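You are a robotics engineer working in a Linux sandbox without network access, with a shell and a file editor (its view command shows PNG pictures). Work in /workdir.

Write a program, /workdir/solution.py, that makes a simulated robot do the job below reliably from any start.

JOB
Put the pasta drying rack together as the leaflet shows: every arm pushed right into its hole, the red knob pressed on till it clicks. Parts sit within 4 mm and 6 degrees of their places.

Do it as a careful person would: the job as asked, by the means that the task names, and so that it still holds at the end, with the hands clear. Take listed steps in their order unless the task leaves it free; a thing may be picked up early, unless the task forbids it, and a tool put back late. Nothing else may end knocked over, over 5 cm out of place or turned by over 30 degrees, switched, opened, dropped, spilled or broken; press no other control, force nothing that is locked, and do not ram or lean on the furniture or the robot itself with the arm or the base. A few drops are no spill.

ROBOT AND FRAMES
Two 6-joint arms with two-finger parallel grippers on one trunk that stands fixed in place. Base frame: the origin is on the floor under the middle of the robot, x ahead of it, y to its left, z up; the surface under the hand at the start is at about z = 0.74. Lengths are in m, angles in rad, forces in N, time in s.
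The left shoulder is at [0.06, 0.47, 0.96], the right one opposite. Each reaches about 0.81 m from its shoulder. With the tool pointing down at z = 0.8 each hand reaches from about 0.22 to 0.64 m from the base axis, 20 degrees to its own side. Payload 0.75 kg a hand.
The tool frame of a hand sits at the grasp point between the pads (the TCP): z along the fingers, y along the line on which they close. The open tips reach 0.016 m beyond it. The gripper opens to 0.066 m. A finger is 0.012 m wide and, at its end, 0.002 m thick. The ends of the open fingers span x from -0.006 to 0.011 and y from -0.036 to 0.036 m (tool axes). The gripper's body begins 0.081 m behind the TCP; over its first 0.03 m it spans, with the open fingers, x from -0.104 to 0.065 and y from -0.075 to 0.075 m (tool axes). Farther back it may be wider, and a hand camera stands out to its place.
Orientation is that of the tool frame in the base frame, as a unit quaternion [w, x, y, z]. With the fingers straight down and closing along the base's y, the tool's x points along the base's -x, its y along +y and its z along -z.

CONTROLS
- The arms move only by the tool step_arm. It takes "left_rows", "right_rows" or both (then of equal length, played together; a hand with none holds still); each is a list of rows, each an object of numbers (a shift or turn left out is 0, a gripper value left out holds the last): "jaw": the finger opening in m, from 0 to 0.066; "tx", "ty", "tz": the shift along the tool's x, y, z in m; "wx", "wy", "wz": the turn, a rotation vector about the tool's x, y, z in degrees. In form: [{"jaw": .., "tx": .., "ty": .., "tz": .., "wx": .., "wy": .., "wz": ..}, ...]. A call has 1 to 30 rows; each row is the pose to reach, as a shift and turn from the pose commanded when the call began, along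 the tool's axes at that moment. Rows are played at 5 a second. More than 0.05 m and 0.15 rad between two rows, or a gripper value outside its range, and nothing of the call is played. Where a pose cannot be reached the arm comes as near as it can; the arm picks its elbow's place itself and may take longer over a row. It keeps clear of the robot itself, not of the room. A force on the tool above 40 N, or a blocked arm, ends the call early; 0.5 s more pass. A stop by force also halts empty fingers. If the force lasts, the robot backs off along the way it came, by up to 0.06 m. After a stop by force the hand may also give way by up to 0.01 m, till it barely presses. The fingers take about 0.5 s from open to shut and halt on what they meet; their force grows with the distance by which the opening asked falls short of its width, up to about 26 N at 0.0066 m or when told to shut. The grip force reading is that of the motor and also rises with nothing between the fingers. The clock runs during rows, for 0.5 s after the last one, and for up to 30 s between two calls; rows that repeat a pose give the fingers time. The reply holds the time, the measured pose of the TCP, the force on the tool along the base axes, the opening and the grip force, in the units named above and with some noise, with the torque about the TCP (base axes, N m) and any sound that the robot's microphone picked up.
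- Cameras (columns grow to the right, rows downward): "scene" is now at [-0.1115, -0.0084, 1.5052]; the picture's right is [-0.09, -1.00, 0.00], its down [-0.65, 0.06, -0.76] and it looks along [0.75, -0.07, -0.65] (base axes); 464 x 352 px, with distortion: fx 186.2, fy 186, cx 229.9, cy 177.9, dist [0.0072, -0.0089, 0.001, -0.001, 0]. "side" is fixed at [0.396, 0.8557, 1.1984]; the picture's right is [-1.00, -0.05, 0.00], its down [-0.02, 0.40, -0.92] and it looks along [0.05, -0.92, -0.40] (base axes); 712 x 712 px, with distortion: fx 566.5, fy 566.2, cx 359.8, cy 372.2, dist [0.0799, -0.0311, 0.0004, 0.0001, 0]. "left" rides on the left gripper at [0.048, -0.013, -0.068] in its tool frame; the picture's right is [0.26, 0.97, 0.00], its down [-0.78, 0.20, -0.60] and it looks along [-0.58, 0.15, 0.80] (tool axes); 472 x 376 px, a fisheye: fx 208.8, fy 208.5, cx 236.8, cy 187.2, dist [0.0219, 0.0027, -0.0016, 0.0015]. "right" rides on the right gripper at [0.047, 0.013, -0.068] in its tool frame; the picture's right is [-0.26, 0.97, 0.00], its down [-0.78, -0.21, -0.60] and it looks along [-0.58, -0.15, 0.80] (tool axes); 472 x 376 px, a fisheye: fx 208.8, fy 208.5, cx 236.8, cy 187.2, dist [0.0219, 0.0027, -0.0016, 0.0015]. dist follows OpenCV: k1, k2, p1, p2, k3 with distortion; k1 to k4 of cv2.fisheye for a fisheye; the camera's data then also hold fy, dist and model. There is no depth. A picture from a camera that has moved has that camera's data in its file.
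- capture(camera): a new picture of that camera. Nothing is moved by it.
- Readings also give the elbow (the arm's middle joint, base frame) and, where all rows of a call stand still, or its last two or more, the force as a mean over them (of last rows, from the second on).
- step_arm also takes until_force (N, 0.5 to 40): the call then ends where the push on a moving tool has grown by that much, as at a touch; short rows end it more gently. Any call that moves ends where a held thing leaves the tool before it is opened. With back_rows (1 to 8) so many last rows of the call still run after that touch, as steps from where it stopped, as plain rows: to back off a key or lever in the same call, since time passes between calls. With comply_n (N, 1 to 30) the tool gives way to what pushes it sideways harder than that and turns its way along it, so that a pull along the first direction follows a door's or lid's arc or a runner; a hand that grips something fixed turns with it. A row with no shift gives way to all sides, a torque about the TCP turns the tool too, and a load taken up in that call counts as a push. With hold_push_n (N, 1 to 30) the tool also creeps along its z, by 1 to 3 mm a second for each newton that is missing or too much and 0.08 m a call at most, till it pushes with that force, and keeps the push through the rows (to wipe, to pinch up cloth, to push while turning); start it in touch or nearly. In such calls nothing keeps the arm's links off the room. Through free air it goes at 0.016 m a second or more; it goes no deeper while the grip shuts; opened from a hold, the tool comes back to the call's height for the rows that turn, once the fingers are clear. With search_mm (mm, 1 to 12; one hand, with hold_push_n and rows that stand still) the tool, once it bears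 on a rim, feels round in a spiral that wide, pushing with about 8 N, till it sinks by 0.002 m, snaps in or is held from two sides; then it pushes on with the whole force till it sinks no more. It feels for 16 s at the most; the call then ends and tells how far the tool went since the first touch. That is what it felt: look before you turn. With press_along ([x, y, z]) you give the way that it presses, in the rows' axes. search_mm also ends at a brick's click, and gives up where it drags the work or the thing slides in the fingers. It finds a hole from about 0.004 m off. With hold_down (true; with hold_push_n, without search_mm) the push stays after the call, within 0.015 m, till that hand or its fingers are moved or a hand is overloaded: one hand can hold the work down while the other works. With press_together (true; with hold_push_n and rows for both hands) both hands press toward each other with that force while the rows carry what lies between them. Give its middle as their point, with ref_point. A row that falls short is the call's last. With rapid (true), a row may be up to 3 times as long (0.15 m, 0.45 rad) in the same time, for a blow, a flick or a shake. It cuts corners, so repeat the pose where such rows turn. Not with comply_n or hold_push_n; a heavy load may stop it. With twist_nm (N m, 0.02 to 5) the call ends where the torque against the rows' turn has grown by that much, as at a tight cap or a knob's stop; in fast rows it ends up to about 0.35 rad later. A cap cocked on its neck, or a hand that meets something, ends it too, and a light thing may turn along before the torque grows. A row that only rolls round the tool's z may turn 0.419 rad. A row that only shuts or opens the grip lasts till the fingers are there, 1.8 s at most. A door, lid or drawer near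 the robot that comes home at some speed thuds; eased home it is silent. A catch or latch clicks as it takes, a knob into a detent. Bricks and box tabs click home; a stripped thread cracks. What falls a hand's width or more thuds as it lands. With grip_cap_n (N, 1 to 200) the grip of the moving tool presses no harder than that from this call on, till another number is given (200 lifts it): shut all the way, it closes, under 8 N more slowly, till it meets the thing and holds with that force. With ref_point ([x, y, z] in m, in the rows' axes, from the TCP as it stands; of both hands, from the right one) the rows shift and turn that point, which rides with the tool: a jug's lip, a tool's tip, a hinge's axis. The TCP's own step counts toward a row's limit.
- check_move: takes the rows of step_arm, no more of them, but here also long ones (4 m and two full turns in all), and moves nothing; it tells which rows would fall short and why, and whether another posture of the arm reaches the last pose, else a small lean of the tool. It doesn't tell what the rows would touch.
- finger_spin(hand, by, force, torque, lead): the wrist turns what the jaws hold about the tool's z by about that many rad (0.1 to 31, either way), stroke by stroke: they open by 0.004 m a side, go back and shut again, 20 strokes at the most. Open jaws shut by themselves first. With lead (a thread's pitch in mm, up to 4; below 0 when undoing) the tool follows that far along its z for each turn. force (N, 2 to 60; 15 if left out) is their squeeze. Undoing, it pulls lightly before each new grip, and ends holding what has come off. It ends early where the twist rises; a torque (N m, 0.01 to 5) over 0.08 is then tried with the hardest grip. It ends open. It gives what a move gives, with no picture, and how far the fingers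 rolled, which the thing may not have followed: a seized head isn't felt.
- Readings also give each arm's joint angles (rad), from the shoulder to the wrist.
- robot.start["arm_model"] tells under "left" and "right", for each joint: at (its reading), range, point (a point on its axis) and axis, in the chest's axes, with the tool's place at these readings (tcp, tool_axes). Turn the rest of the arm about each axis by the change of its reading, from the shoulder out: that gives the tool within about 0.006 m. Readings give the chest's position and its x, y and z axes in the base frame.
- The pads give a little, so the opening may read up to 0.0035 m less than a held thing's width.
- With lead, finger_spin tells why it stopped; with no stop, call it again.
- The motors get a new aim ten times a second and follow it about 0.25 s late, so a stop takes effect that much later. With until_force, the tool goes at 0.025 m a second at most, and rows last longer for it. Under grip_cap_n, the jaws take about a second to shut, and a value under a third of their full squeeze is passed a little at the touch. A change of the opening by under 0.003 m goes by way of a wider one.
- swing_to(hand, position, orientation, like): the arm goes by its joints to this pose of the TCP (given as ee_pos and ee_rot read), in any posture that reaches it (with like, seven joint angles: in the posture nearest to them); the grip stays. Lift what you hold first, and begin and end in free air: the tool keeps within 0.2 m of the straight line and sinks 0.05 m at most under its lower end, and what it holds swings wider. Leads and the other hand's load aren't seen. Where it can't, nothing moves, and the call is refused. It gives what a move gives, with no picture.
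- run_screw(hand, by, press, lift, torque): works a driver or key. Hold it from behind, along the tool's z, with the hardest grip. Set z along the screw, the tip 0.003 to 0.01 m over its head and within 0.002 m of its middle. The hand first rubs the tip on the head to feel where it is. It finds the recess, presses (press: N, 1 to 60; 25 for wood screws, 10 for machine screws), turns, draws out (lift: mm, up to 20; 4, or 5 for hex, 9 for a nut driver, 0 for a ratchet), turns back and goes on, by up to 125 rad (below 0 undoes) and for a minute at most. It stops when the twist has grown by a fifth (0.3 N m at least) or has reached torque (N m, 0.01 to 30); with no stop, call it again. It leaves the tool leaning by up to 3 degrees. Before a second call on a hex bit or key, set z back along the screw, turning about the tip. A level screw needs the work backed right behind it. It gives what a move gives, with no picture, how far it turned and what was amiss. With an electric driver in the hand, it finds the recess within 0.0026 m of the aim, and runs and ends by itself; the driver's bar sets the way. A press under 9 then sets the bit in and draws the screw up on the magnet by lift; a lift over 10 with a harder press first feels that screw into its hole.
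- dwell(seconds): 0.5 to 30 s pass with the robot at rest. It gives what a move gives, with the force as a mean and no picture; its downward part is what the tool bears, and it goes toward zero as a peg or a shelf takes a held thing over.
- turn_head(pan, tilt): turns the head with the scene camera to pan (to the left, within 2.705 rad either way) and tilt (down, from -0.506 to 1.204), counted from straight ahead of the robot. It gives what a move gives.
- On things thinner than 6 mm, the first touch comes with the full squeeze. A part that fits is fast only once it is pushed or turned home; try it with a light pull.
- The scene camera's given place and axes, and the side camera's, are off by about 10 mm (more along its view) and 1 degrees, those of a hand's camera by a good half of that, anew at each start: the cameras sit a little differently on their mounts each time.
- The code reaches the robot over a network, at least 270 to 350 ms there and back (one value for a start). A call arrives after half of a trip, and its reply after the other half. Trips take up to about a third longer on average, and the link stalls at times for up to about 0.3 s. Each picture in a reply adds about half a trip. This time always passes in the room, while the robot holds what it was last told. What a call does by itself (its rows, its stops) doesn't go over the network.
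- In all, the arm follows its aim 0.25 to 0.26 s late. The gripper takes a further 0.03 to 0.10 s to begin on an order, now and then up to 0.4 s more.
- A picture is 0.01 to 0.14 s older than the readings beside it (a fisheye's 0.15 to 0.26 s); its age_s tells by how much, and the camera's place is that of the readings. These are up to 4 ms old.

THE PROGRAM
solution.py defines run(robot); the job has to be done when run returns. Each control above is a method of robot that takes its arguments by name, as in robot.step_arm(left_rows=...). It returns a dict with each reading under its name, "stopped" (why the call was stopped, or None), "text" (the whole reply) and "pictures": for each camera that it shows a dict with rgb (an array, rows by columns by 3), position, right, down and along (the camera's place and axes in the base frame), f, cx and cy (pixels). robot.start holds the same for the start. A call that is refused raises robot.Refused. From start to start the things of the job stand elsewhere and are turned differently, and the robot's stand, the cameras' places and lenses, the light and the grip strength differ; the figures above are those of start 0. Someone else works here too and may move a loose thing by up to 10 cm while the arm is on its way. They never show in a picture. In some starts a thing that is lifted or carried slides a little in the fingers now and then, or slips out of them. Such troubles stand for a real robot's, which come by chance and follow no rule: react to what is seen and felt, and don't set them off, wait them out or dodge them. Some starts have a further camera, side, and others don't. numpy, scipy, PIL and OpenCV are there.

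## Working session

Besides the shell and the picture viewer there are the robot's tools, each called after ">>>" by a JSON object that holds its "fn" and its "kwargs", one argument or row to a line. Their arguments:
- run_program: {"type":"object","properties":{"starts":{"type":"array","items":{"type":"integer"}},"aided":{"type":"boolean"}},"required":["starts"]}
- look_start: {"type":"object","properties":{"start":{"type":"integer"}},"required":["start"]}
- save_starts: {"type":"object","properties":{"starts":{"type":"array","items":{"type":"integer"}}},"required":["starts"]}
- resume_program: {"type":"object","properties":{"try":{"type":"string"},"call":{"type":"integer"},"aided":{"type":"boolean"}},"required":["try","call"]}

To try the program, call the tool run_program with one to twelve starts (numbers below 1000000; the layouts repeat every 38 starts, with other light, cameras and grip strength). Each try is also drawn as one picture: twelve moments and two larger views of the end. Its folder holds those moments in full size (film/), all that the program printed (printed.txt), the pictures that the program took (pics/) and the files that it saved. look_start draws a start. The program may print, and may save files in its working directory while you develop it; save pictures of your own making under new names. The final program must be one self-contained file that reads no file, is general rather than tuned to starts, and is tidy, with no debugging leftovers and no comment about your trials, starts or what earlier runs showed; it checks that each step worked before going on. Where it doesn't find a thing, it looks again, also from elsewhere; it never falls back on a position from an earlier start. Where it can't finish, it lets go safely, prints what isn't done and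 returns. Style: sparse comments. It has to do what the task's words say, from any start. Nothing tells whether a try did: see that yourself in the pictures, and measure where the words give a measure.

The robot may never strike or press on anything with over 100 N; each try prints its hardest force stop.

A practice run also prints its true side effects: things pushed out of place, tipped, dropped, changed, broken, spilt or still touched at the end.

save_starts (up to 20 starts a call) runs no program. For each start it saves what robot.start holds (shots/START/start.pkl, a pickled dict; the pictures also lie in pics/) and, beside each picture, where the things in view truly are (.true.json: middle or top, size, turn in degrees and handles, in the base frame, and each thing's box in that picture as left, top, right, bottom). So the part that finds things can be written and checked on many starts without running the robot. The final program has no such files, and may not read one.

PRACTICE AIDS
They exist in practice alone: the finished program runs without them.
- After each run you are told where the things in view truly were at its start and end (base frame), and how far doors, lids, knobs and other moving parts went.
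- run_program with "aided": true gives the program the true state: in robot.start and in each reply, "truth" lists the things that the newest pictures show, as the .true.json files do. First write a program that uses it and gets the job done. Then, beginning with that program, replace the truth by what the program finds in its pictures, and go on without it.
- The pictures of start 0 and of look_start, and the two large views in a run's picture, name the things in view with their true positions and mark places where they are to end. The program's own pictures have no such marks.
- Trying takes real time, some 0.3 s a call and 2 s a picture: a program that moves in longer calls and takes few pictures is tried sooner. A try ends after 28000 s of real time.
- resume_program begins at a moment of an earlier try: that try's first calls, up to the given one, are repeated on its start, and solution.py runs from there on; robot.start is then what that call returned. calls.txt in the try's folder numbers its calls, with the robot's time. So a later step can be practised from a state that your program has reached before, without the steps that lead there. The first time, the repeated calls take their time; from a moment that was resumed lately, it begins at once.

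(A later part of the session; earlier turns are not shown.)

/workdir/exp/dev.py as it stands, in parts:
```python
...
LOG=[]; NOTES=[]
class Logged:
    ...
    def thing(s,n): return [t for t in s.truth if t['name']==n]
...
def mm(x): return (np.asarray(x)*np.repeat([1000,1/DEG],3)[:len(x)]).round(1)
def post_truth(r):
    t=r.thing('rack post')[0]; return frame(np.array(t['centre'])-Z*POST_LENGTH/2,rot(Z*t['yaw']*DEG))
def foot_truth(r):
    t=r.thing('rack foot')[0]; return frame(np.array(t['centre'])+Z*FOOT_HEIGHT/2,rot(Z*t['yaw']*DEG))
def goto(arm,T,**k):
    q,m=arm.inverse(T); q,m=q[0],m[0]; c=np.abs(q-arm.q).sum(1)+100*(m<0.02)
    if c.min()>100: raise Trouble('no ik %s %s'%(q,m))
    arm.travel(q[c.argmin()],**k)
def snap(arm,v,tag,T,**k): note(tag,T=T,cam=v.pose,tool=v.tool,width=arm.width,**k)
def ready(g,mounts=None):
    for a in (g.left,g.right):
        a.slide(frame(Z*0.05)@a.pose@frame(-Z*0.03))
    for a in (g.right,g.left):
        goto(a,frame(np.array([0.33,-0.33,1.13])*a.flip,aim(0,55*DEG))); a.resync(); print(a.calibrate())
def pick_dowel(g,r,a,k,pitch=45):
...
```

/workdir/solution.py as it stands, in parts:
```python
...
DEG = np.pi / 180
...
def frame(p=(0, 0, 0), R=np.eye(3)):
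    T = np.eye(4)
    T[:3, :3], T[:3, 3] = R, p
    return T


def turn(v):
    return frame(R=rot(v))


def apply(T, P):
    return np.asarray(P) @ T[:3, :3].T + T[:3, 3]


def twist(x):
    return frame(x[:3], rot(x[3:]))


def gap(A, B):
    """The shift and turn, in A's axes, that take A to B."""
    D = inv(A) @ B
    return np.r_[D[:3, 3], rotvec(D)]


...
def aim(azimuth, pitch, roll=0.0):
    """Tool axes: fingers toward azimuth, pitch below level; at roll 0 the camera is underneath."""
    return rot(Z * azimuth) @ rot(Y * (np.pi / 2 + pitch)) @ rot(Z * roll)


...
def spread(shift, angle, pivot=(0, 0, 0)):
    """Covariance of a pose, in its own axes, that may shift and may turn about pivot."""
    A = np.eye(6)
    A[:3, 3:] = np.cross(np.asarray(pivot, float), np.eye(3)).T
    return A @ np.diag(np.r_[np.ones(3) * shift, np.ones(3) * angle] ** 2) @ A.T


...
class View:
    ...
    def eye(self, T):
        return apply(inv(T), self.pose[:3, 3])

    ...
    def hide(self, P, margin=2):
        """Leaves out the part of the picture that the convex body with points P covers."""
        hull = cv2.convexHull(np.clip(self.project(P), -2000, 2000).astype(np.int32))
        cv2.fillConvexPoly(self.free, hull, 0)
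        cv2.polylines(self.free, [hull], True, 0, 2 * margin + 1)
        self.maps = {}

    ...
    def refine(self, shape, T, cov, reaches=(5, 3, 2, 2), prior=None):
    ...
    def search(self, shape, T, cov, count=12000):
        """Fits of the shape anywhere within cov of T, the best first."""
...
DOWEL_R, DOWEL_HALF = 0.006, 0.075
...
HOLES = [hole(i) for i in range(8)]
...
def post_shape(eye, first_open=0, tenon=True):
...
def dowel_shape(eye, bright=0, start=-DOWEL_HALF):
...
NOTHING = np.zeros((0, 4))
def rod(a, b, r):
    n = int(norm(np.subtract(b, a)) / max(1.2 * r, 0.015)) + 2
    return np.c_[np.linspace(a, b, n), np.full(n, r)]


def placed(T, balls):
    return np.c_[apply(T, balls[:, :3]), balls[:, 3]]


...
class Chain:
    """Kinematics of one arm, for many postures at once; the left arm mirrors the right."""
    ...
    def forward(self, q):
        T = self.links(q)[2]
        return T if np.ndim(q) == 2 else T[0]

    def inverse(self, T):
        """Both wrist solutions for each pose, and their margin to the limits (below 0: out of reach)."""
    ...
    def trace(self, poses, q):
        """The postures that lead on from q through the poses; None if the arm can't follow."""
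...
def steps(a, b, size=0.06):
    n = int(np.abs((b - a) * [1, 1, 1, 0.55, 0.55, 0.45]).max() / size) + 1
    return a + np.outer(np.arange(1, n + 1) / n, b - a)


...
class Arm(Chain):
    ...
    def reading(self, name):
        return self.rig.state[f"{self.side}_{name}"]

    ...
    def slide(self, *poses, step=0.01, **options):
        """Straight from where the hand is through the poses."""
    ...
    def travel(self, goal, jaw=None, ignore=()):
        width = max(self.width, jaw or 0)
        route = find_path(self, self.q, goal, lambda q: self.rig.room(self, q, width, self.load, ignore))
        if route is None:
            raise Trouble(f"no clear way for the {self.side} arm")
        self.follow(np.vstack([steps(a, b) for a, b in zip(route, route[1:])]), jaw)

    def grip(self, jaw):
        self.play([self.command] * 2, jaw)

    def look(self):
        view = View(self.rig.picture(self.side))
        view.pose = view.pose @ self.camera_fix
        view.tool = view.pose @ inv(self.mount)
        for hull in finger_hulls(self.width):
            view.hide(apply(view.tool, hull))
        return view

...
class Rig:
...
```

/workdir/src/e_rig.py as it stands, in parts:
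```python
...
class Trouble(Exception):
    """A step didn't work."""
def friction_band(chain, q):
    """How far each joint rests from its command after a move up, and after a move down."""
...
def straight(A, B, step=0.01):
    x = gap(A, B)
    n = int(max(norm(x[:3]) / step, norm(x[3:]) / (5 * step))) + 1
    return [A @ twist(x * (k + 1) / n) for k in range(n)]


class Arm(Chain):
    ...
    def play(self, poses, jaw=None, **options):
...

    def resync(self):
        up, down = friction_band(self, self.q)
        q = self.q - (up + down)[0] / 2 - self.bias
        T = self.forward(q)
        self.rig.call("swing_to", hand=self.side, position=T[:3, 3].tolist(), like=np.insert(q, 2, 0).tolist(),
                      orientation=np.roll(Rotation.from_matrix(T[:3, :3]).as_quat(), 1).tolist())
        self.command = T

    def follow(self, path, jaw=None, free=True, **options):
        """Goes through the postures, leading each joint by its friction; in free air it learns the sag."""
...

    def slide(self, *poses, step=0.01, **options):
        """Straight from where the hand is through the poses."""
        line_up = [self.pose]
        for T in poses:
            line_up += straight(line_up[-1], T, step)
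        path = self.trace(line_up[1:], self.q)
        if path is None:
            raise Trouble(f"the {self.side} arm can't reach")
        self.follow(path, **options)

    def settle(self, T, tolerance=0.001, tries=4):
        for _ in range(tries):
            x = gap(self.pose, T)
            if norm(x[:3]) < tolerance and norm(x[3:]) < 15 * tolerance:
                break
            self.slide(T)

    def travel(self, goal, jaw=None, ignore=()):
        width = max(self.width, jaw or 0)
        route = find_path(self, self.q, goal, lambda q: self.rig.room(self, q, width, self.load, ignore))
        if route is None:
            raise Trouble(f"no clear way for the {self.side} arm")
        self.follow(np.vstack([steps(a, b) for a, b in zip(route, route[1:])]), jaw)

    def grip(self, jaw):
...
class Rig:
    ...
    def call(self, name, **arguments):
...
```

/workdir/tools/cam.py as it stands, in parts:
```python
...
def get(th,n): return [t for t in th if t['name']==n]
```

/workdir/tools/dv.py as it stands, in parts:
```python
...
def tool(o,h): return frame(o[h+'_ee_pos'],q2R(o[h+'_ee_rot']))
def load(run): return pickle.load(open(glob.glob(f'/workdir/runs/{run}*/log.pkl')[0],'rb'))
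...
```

View /workdir/tmp/a.png

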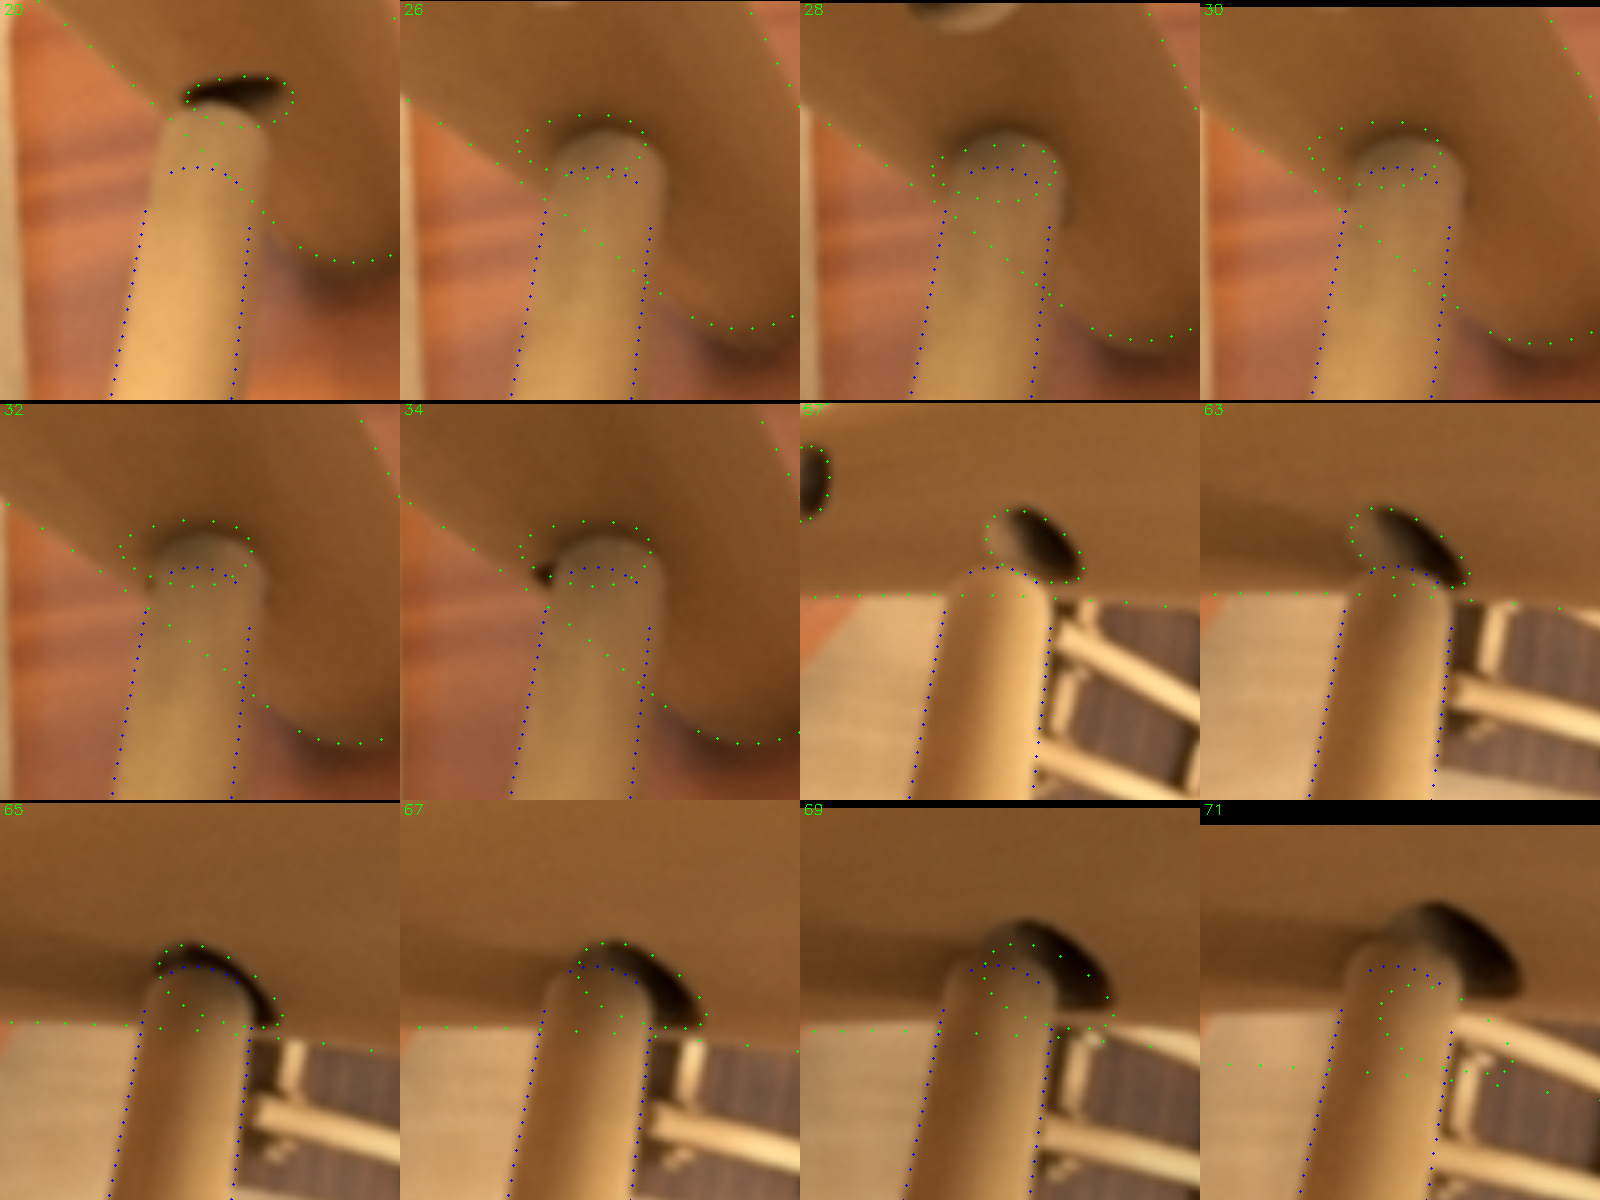

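View /workdir/tmp/b.png

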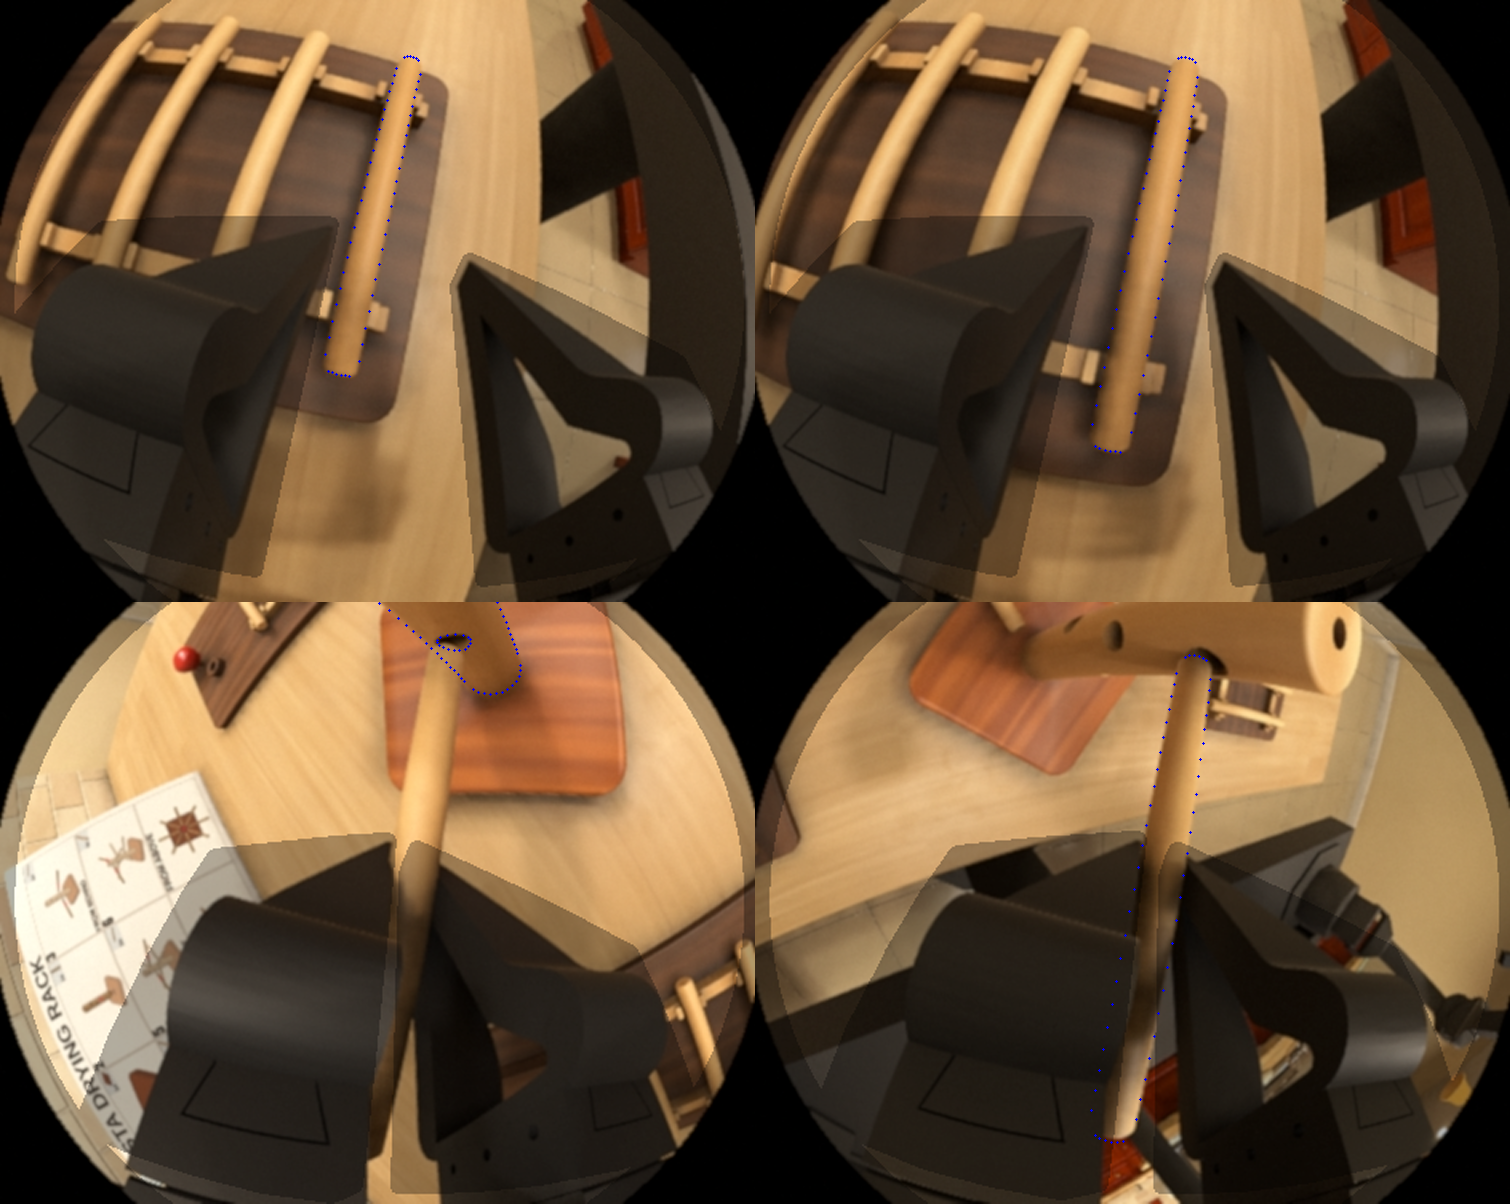

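```bash
cd /workdir; cat >> exp/dev.py <<'E'
def adjoint(T):
    A=np.kron(np.eye(2),T[:3,:3]); A[:3,3:]=np.cross(T[:3,3],T[:3,:3].T).T; return A
def relative(a,b):
    T=inv(a.pose)@b.pose; A=adjoint(inv(T)); return T,inv(b.info)+A@inv(a.info)@A.T
def fuse(items):
    T0=items[0][0]; H=sum(inv(c) for T,c in items); return T0@twist(np.linalg.solve(H,sum(inv(c)@gap(T0,T) for T,c in items))),inv(H)
def dowel_hull(D,z0=0): return apply(D,np.array([[.006*np.cos(a),.006*np.sin(a),z] for a in np.arange(8)*np.pi/4 for z in np.linspace(z0,.075,4)]))
E
cat > exp/e12.py <<'E'
def main(r):
    g=Rig(r); L,R=g.left,g.right
    ready(g); r.capture(camera='side')
    P0=post_truth(r); F=foot_truth(r)
    g.bodies['post']=placed(P0,rod(Z*.02,Z*.23,.021))
    for i,k,oaz in ((6,1,50),(3,2,20)):
        inhand=pick_dowel(g,r,L,k); L.load=placed(inhand,rod(-Z*.07,Z*.07,.007)); P=P0
        best=None
        for rho in np.arange(-80,81,10):
            pose=lambda s:P@HOLES[i]@turn(Z*rho*DEG)@frame(Z*(s-DOWEL_HALF))@inv(inhand)
            q,m=L.inverse(np.array([pose(-0.035),pose(0.025)]))
            for b in (0,1):
                room=g.room(L,q[:,b],0.012).min(); sc=min(m[:,b].min(),0.3)+min(np.abs(q[:,b,4]).min(),0.4)+10*min(room,0.02)-0.002*abs(abs(rho)-40)
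                if m[:,b].min()>0.05 and (best is None or sc>best[0]): best=(sc,rho,q[0,b],room)
        rho=best[1]; L.travel(best[2]); H=HOLES[i]@turn(Z*rho*DEG); print('rho',rho)
        c=apply(P@HOLES[i],-Z*0.025); Ro=aim(oaz*DEG,35*DEG); goto(R,frame(c,Ro)@frame([0,0,-0.065])@frame([0.0,0,0]))
        PP={L:P,R:P}; rel=None
        def see(wide=False):
            nonlocal inhand,rel
            sh=lambda e:post_shape(e,0,False); cov=spread(0.008,0.04,Z*0.15); items=[]; sq=[]
            for a in (L,R):
                v=a.look(); ds=lambda e:dowel_shape(e,0,0.01)
                if a is L:
                    D=v.tool@inhand; f=v.search(ds,D,spread([0.002,0.001,0.008],[0.02,0.1,0.01]),3000)[0] if wide else v.refine(ds,D,spread([0.002,0.001,0.004],[0.02,0.04,0.01]),(6,4,3,2))
                    v.hide(dowel_hull(f.pose)); tool=v.tool
                p=v.search(sh,PP[a],cov)[0]; PP[a]=p.pose; snap(a,v,'post',p.pose)
                if a is R:
                    D=p.pose@items[0][0]; c=spread([0.004,0.004,0.004],[0.05,0.05,0.01],Z*.075); f=v.search(ds,D,c,3000)[0]
                snap(a,v,'held',f.pose); items.append(relative(p,f)); sq+=[p.share,f.share]
            rel,c=fuse(items); tip=lambda T:mm(gap(HOLES[i],T@frame(Z*DOWEL_HALF)@turn(-Z*rho*DEG)))
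            inhand=inv(tool)@PP[L]@rel
            print(len(LOG)-1,np.round(sq,2),tip(items[0][0])[:3],tip(items[1][0])[:3],tip(rel)[:5],L.reading('wrist_force'),[(t['centre'],t['yaw'],t['tilt']) for t in r.thing('rack foot')])
        see(True)
        at=lambda s,up:PP[L]@HOLES[i]@frame([-up,0,s])@turn(Z*rho*DEG)@frame(-Z*DOWEL_HALF)@inv(inhand)
        for s in (-0.015,-0.009,-0.009):
            L.slide(at(s,0.0015)); see()
        G=at(0,0.001)
        for s in (0.002,0.008,0.014,0.02,0.026,0.032):
            L.slide(G@inhand@frame(Z*s)@inv(inhand),free=False,step=0.004); see()
        L.slide(L.pose,free=False); L.grip(0.03); L.load=NOTHING; L.slide(L.pose@frame(-Z*0.05)); L.look(); R.look(); r.capture(camera='side')
        print([(t['centre'],t['yaw'],t['tilt'],t['foot_top_z']) for t in r.truth if t['centre'][2]>0.8 or t['name']=='rack foot'])
        P0=post_truth(r); g.bodies[i]=placed(P0@HOLES[i],rod(-Z*.125,Z*0,.007))
E
cat src/[a-e]_*.py exp/dev.py exp/e12.py > solution.py
```

```text
(no output)
```

>>> {"fn": "resume_program", "kwargs": {
  "try": "014_start30",
  "call": 49,
  "aided": true
}}

```text
start 30: the program ran to its end; ended at 137 s after 29 calls; force stops 0; side effects: rack arm3 is still touched; picture: runs/017_start30/film.png
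truly, at the start (base frame, m): rack foot middle [0.433, 0.023, 0.753], turned -39.0 degrees; rack post middle [0.514, 0.197, 0.862], turned 94.0 degrees; drying arm middle [0.349, 0.33, 0.77], turned -90.0 degrees; drying arm middle [0.375, -0.248, 0.77], turned -97.0 degrees; drying arm middle [0.397, 0.33, 0.77], turned -90.0 degrees; drying arm middle [0.423, -0.253, 0.77], turned -97.0 degrees; drying arm middle [0.445, 0.33, 0.77], turned -90.0 degrees; drying arm middle [0.471, -0.259, 0.77], turned -97.0 degrees; drying arm middle [0.493, 0.33, 0.77], turned -90.0 degrees; drying arm middle [0.518, -0.264, 0.77], turned -97.0 degrees; top knob middle [0.623, -0.289, 0.773], turned 30.0 degrees; drying board middle [0.475, 0.33, 0.756], turned -90.0 degrees; drying board middle [0.498, -0.262, 0.754], turned -97.0 degrees
truly, at the end (base frame, m): rack foot middle [0.433, 0.023, 0.753], turned -38.0 degrees; rack post middle [0.433, 0.023, 0.867], turned 52.0 degrees; drying arm middle [0.349, 0.33, 0.77], turned -90.0 degrees; drying arm middle [0.375, -0.248, 0.77], turned -97.0 degrees; drying arm middle [0.587, 0.285, 1.089], turned 7.0 degrees; drying arm middle [0.423, -0.253, 0.77], turned -97.0 degrees; drying arm middle [0.445, 0.33, 0.77], turned -90.0 degrees; drying arm middle [0.471, -0.259, 0.77], turned -97.0 degrees; drying arm middle [0.493, 0.33, 0.77], turned -90.0 degrees; drying arm middle [0.518, -0.264, 0.77], turned -97.0 degrees; top knob middle [0.623, -0.289, 0.773], turned 30.0 degrees; drying board middle [0.475, 0.33, 0.756], turned -90.0 degrees; drying board middle [0.498, -0.262, 0.754], turned -97.0 degrees
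True
True
dowel 0.92 [-0.8  0.3 -3.1  0.2  0.4  0. ]
dowel 0.85 [-0.4 -0.3  0.4  0.   0.3 -0. ]
width 0.0104 [ 0.4 -2.3 -0.8  0.5 -0.5  0.2]
20 NOTE ["left hand out of reach, approached as far as the arm can: row 7 (row 7: the arm can't take that pose from this posture; short by 0.01 m and 0.07 rad)"]
21 NOTE ["left hand out of reach, approached as far as the arm can: row 1 (row 1: the arm can't take that pose from this posture; short by 0.009 m and 0.07 rad)"]
rho -40
24 [0.   0.95 0.79 0.77] [-70.2 326.9 -33. ] [-68.7 328.3 -34.3] [-68.8 328.1 -34.3 -53.  -10. ] [4.6, -1.2, -2.2] [([0.433, 0.023, 0.753], -38.0, 0)]
27 NOTE ['left hand out of reach, approached as far as the arm can: row 5 (row 5: joint 4 at its end (1 is at the shoulder); short by 0.004 m and 0.035 rad)']
29 [0.   0.99 0.79 0.82] [-68.5 331.8 -30.7] [-69.5 332.8 -33.1] [-69.5 332.5 -33.  -52.6 -11.6] [-10.1, 1.3, -1.6] [([0.433, 0.023, 0.753], -38.0, 0)]
Traceback (most recent call last):
  File "solution.py", line 691, in run
    try: main(Logged(robot))
         ~~~~^^^^^^^^^^^^^^^
  File "solution.py", line 763, in main
    L.slide(at(s,0.0015)); see()
    ~~~~~~~^^^^^^^^^^^^^^
  File "solution.py", line 604, in slide
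    raise Trouble(f"the {self.side} arm can't reach")
<run_path>.Trouble: the left arm can't reach
```

```bash
cd /workdir; python3 - <<'E'
p='src/e_rig.py'; s=open(p).read()
a=s.index('    def resync(self):'); b=s.index('    def slide(self')
s=s[:a]+'''    def lead(self, path, before):
        """The commands that bring the joints to the postures of path in spite of friction and sag."""
        way = np.clip(np.diff(path, axis=0, prepend=before[None]) / 0.001, -1, 1)
        up, down = friction_band(self, path)
        return path - (up + down) / 2 - way * (up - down) / 2 - self.bias

    def exact_q(self):
        path = self.trace([self.pose], self.q)
        return self.q if path is None else path[0]

    def learn(self, q):
        miss = self.exact_q() - q
        if np.abs(miss).max() < 0.1:
            self.bias = np.clip(self.bias + 0.6 * np.clip(miss, -0.02, 0.02), -0.04, 0.04)

    def swing(self, q):
        order = self.lead(q[None], self.q)[0]
        T = self.forward(order)
        reply = self.rig.call("swing_to", hand=self.side, position=T[:3, 3].tolist(), like=np.insert(order, 2, 0).tolist(),
                              orientation=np.roll(Rotation.from_matrix(T[:3, :3]).as_quat(), 1).tolist())
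        self.command = T
        return reply

    def resync(self):
        self.swing(self.q)

'''+s[b:]
a=s.index('    def slide(self'); b=s.index('    def settle(self')
s=s[:a]+'''    def slide(self, *poses, step=0.01, free=True, **options):
        """Straight from where the hand is through the poses; free: nothing is touched at the end."""
        line_up = [self.pose]
        for T in poses:
            line_up += straight(line_up[-1], T, step)
        path = self.trace(line_up[1:], self.q)
        if path is None:
            raise Trouble(f"the {self.side} arm can't reach")
        self.play(self.forward(self.lead(path, self.exact_q())), **options)
        if free:
            self.learn(path[-1])

'''+s[b:]
s=s.replace('''        self.follow(np.vstack([steps(a, b) for a, b in zip(route, route[1:])]), jaw)
''','''        for a, b in zip(route, route[1:]):
            tips = self.forward(steps(a, b))[:, :3, 3]
            pieces = int(norm(np.diff(tips, axis=0), axis=1).sum() / 0.22) + 1
            for k in range(pieces):
                if self.swing(a + (b - a) * (k + 1) / pieces)["stopped"]:
                    self.resync()
                    raise Trouble(f"the {self.side} arm was stopped on its way")
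        self.learn(goal)
        if jaw is not None and abs(jaw - self.width) > 0.002:
            self.grip(jaw)
''')
open(p,'w').write(s)
E
cat src/[a-e]_*.py exp/dev.py exp/e12.py > solution.py
```

```text
(no output)
```

>>> {"fn": "resume_program", "kwargs": {
  "try": "014_start30",
  "call": 49,
  "aided": true
}}

```text
start 30: the program ran to its end; ended at 101 s after 23 calls; force stops 0; side effects: rack arm3 is still touched; picture: runs/018_start30/film.png
truly, at the start (base frame, m): rack foot middle [0.433, 0.023, 0.753], turned -39.0 degrees; rack post middle [0.514, 0.197, 0.862], turned 94.0 degrees; drying arm middle [0.349, 0.33, 0.77], turned -90.0 degrees; drying arm middle [0.375, -0.248, 0.77], turned -97.0 degrees; drying arm middle [0.397, 0.33, 0.77], turned -90.0 degrees; drying arm middle [0.423, -0.253, 0.77], turned -97.0 degrees; drying arm middle [0.445, 0.33, 0.77], turned -90.0 degrees; drying arm middle [0.471, -0.259, 0.77], turned -97.0 degrees; drying arm middle [0.493, 0.33, 0.77], turned -90.0 degrees; drying arm middle [0.518, -0.264, 0.77], turned -97.0 degrees; top knob middle [0.623, -0.289, 0.773], turned 30.0 degrees; drying board middle [0.475, 0.33, 0.756], turned -90.0 degrees; drying board middle [0.498, -0.262, 0.754], turned -97.0 degrees
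truly, at the end (base frame, m): rack foot middle [0.433, 0.023, 0.753], turned -38.0 degrees; rack post middle [0.433, 0.023, 0.867], turned 52.0 degrees; drying arm middle [0.349, 0.33, 0.77], turned -90.0 degrees; drying arm middle [0.375, -0.248, 0.77], turned -97.0 degrees; drying arm middle [0.53, 0.389, 0.958], turned -110.0 degrees; drying arm middle [0.423, -0.253, 0.77], turned -97.0 degrees; drying arm middle [0.445, 0.33, 0.77], turned -90.0 degrees; drying arm middle [0.471, -0.259, 0.77], turned -97.0 degrees; drying arm middle [0.493, 0.33, 0.77], turned -90.0 degrees; drying arm middle [0.518, -0.264, 0.77], turned -97.0 degrees; top knob middle [0.623, -0.289, 0.773], turned 30.0 degrees; drying board middle [0.475, 0.33, 0.756], turned -90.0 degrees; drying board middle [0.498, -0.262, 0.754], turned -97.0 degrees
True
True
dowel 0.91 [-0.3  1.1 -1.6  0.4  0.5  0.2]
dowel 0.87 [ 0.1 -0.6  0.1  0.   0.3 -0.1]
width 0.0098 [-0.6  0.2  1.2  0.1 -0.  -0.3]
Traceback (most recent call last):
  File "solution.py", line 670, in call
    reply = getattr(self.robot, name)(**arguments)
  File "solution.py", line 703, in g
    o=f(**k); LOG.append((n,k,o)); s.truth=o.get('truth',s.truth)
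Refused: it found no way there; nothing moved

During handling of the above exception, another exception occurred:

Traceback (most recent call last):
  File "solution.py", line 710, in run
    try: main(Logged(robot))
         ~~~~^^^^^^^^^^^^^^^
  File "solution.py", line 761, in main
    rho=best[1]; L.travel(best[2]); H=HOLES[i]@turn(Z*rho*DEG); print('rho',rho)
                 ~~~~~~~~^^^^^^^^^
  File "solution.py", line 633, in travel
    if self.swing(a + (b - a) * (k + 1) / pieces)["stopped"]:
       ~~~~~~~~~~^^^^^^^^^^^^^^^^^^^^^^^^^^^^^^^^
  File "solution.py", line 597, in swing
    reply = self.rig.call("swing_to", hand=self.side, position=T[:3, 3].tolist(), like=np.insert(order, 2, 0).tolist(),
  File "solution.py", line 672, in call
    raise Trouble(f"{name} was refused: {refusal}")
<run_path>.Trouble: swing_to was refused: it found no way there; nothing moved
```

```bash
cd /workdir; python3 - <<'E'
exec(open('/workdir/tools/dv.py').read())
L=load('018'); c=Chain('left')
for l in L[-5:]:
    if 'left_ee_pos' in l[2]: print(l[0],np.array(l[1].get('like',[])),np.array(l[2]['left_joint angles']),l[2]['left_ee_pos'],l[2]['t'])
E
python3 - <<'E'
p='/workdir/src/e_rig.py'; s=open(p).read()
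s=s.replace('''        for a, b in zip(route, route[1:]):
            tips = self.forward(steps(a, b))[:, :3, 3]
            pieces = int(norm(np.diff(tips, axis=0), axis=1).sum() / 0.22) + 1
            for k in range(pieces):
                if self.swing(a + (b - a) * (k + 1) / pieces)["stopped"]:
                    self.resync()
                    raise Trouble(f"the {self.side} arm was stopped on its way")
''','''        for a, b in zip(route, route[1:]):
            for q in self.stages(a, b):
                if self.swing(q)["stopped"]:
                    self.resync()
                    raise Trouble(f"the {self.side} arm was stopped on its way")
''')
s=s.replace('''    def travel(self''','''    def stages(self, a, b):
        """Splits a joint move so that the tool runs nearly straight in each part."""
        tips = self.forward(np.linspace(a, b, 9))[:, :3, 3]
        if norm(tips - np.linspace(tips[0], tips[-1], 9), axis=1).max() < 0.035 and np.abs(b - a).max() < 2:
            return [b]
        return self.stages(a, (a + b) / 2) + self.stages((a + b) / 2, b)

    def travel(self''')
open(p,'w').write(s)
E
sed -i 's/^            o=f(\*\*k); LOG/            try: o=f(**k)\n            except s.Refused as e: print("REFUSED",n,k if n=="swing_to" else "",e); raise\n            LOG/' exp/dev.py
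cat src/[a-e]_*.py exp/dev.py exp/e12.py > solution.py
```

```text
step_arm [] [-0.03   0.559  0.     2.142  1.131  0.88   0.59 ] [0.397, 0.3407, 0.7684] 92.6
step_arm [] [-0.028  0.56   0.     2.14   1.136  0.878  0.586] [0.3974, 0.34, 0.7681] 94.0
step_arm [] [-0.028  0.562  0.     2.14   1.134  0.878  0.588] [0.3973, 0.3401, 0.7679] 95.5
step_arm [] [-0.028  0.374  0.     2.157  1.021  0.956  0.775] [0.3969, 0.3403, 0.8287] 97.8
swing_to [ 0.1908  0.074   0.      1.8863 -0.1431  0.5142  0.7104] [ 0.188  0.103  0.     1.897 -0.136  0.524  0.709] [0.5335, 0.3938, 0.9654] 100.5
```

>>> {"fn": "resume_program", "kwargs": {
  "try": "014_start30",
  "call": 49,
  "aided": true
}}

```text
start 30: the program ran to its end; ended at 101 s after 23 calls; force stops 0; side effects: rack arm3 is still touched; picture: runs/019_start30/film.png
truly, at the start (base frame, m): rack foot middle [0.433, 0.023, 0.753], turned -39.0 degrees; rack post middle [0.514, 0.197, 0.862], turned 94.0 degrees; drying arm middle [0.349, 0.33, 0.77], turned -90.0 degrees; drying arm middle [0.375, -0.248, 0.77], turned -97.0 degrees; drying arm middle [0.397, 0.33, 0.77], turned -90.0 degrees; drying arm middle [0.423, -0.253, 0.77], turned -97.0 degrees; drying arm middle [0.445, 0.33, 0.77], turned -90.0 degrees; drying arm middle [0.471, -0.259, 0.77], turned -97.0 degrees; drying arm middle [0.493, 0.33, 0.77], turned -90.0 degrees; drying arm middle [0.518, -0.264, 0.77], turned -97.0 degrees; top knob middle [0.623, -0.289, 0.773], turned 30.0 degrees; drying board middle [0.475, 0.33, 0.756], turned -90.0 degrees; drying board middle [0.498, -0.262, 0.754], turned -97.0 degrees
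truly, at the end (base frame, m): rack foot middle [0.433, 0.023, 0.753], turned -38.0 degrees; rack post middle [0.433, 0.023, 0.867], turned 52.0 degrees; drying arm middle [0.349, 0.33, 0.77], turned -90.0 degrees; drying arm middle [0.375, -0.248, 0.77], turned -97.0 degrees; drying arm middle [0.584, 0.318, 1.059], turned 8.0 degrees; drying arm middle [0.423, -0.253, 0.77], turned -97.0 degrees; drying arm middle [0.445, 0.33, 0.77], turned -90.0 degrees; drying arm middle [0.471, -0.259, 0.77], turned -97.0 degrees; drying arm middle [0.493, 0.33, 0.77], turned -90.0 degrees; drying arm middle [0.518, -0.264, 0.77], turned -97.0 degrees; top knob middle [0.623, -0.289, 0.773], turned 30.0 degrees; drying board middle [0.475, 0.33, 0.756], turned -90.0 degrees; drying board middle [0.498, -0.262, 0.754], turned -97.0 degrees
True
True
dowel 0.91 [-0.1  0.9 -1.8  0.3  0.3  0.1]
dowel 0.87 [ 0.3 -0.6  0.  -0.   0.1 -0.1]
width 0.0098 [-0.7 -0.6  1.4  0.  -0.   0.2]
REFUSED swing_to {'hand': 'left', 'position': [0.5322394433537307, 0.1886390763007233, 1.1524065658914688], 'like': [0.43440557169084026, 0.02250066938401924, 0.0, 1.7888588734495992, -1.3739159717894285, -0.2920789159917092, 0.4906469543923905], 'orientation': [0.6420951329509185, 0.5354623675173961, 0.5477299808102515, 0.031396836385357875]} it found no way there; nothing moved
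Traceback (most recent call last):
  File "solution.py", line 675, in call
    reply = getattr(self.robot, name)(**arguments)
  File "solution.py", line 708, in g
    try: o=f(**k)
           ~^^^^^
Refused: it found no way there; nothing moved

During handling of the above exception, another exception occurred:

Traceback (most recent call last):
  File "solution.py", line 717, in run
    try: main(Logged(robot))
         ~~~~^^^^^^^^^^^^^^^
  File "solution.py", line 768, in main
    rho=best[1]; L.travel(best[2]); H=HOLES[i]@turn(Z*rho*DEG); print('rho',rho)
                 ~~~~~~~~^^^^^^^^^
  File "solution.py", line 638, in travel
    if self.swing(q)["stopped"]:
       ~~~~~~~~~~^^^
  File "solution.py", line 597, in swing
    reply = self.rig.call("swing_to", hand=self.side, position=T[:3, 3].tolist(), like=np.insert(order, 2, 0).tolist(),
  File "solution.py", line 677, in call
    raise Trouble(f"{name} was refused: {refusal}")
<run_path>.Trouble: swing_to was refused: it found no way there; nothing moved
```

```bash
cd /workdir && ls && wc -l src/*.py exp/*.py tools/*.py
```

```text
exp
pics
runs
shots
solution.py
src
start0
tmp
tools
   76 src/a_geo.py
  185 src/b_vis.py
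  110 src/c_shapes.py
  141 src/d_arm.py
  186 src/e_rig.py
  114 exp/base.py
   55 exp/dev.py
   24 exp/e1.py
   35 exp/e10.py
   34 exp/e11.py
   42 exp/e12.py
   27 exp/e2.py
   16 exp/e3.py
   12 exp/e4.py
   14 exp/e5.py
   13 exp/e6.py
   27 exp/e7.py
   24 exp/e8.py
   19 exp/e9.py
   26 tools/cam.py
    9 tools/crop.py
   49 tools/dv.py
   25 tools/fric.py
   13 tools/sheet.py
   17 tools/tab.py
   97 tools/vis.py
 1390 total
```

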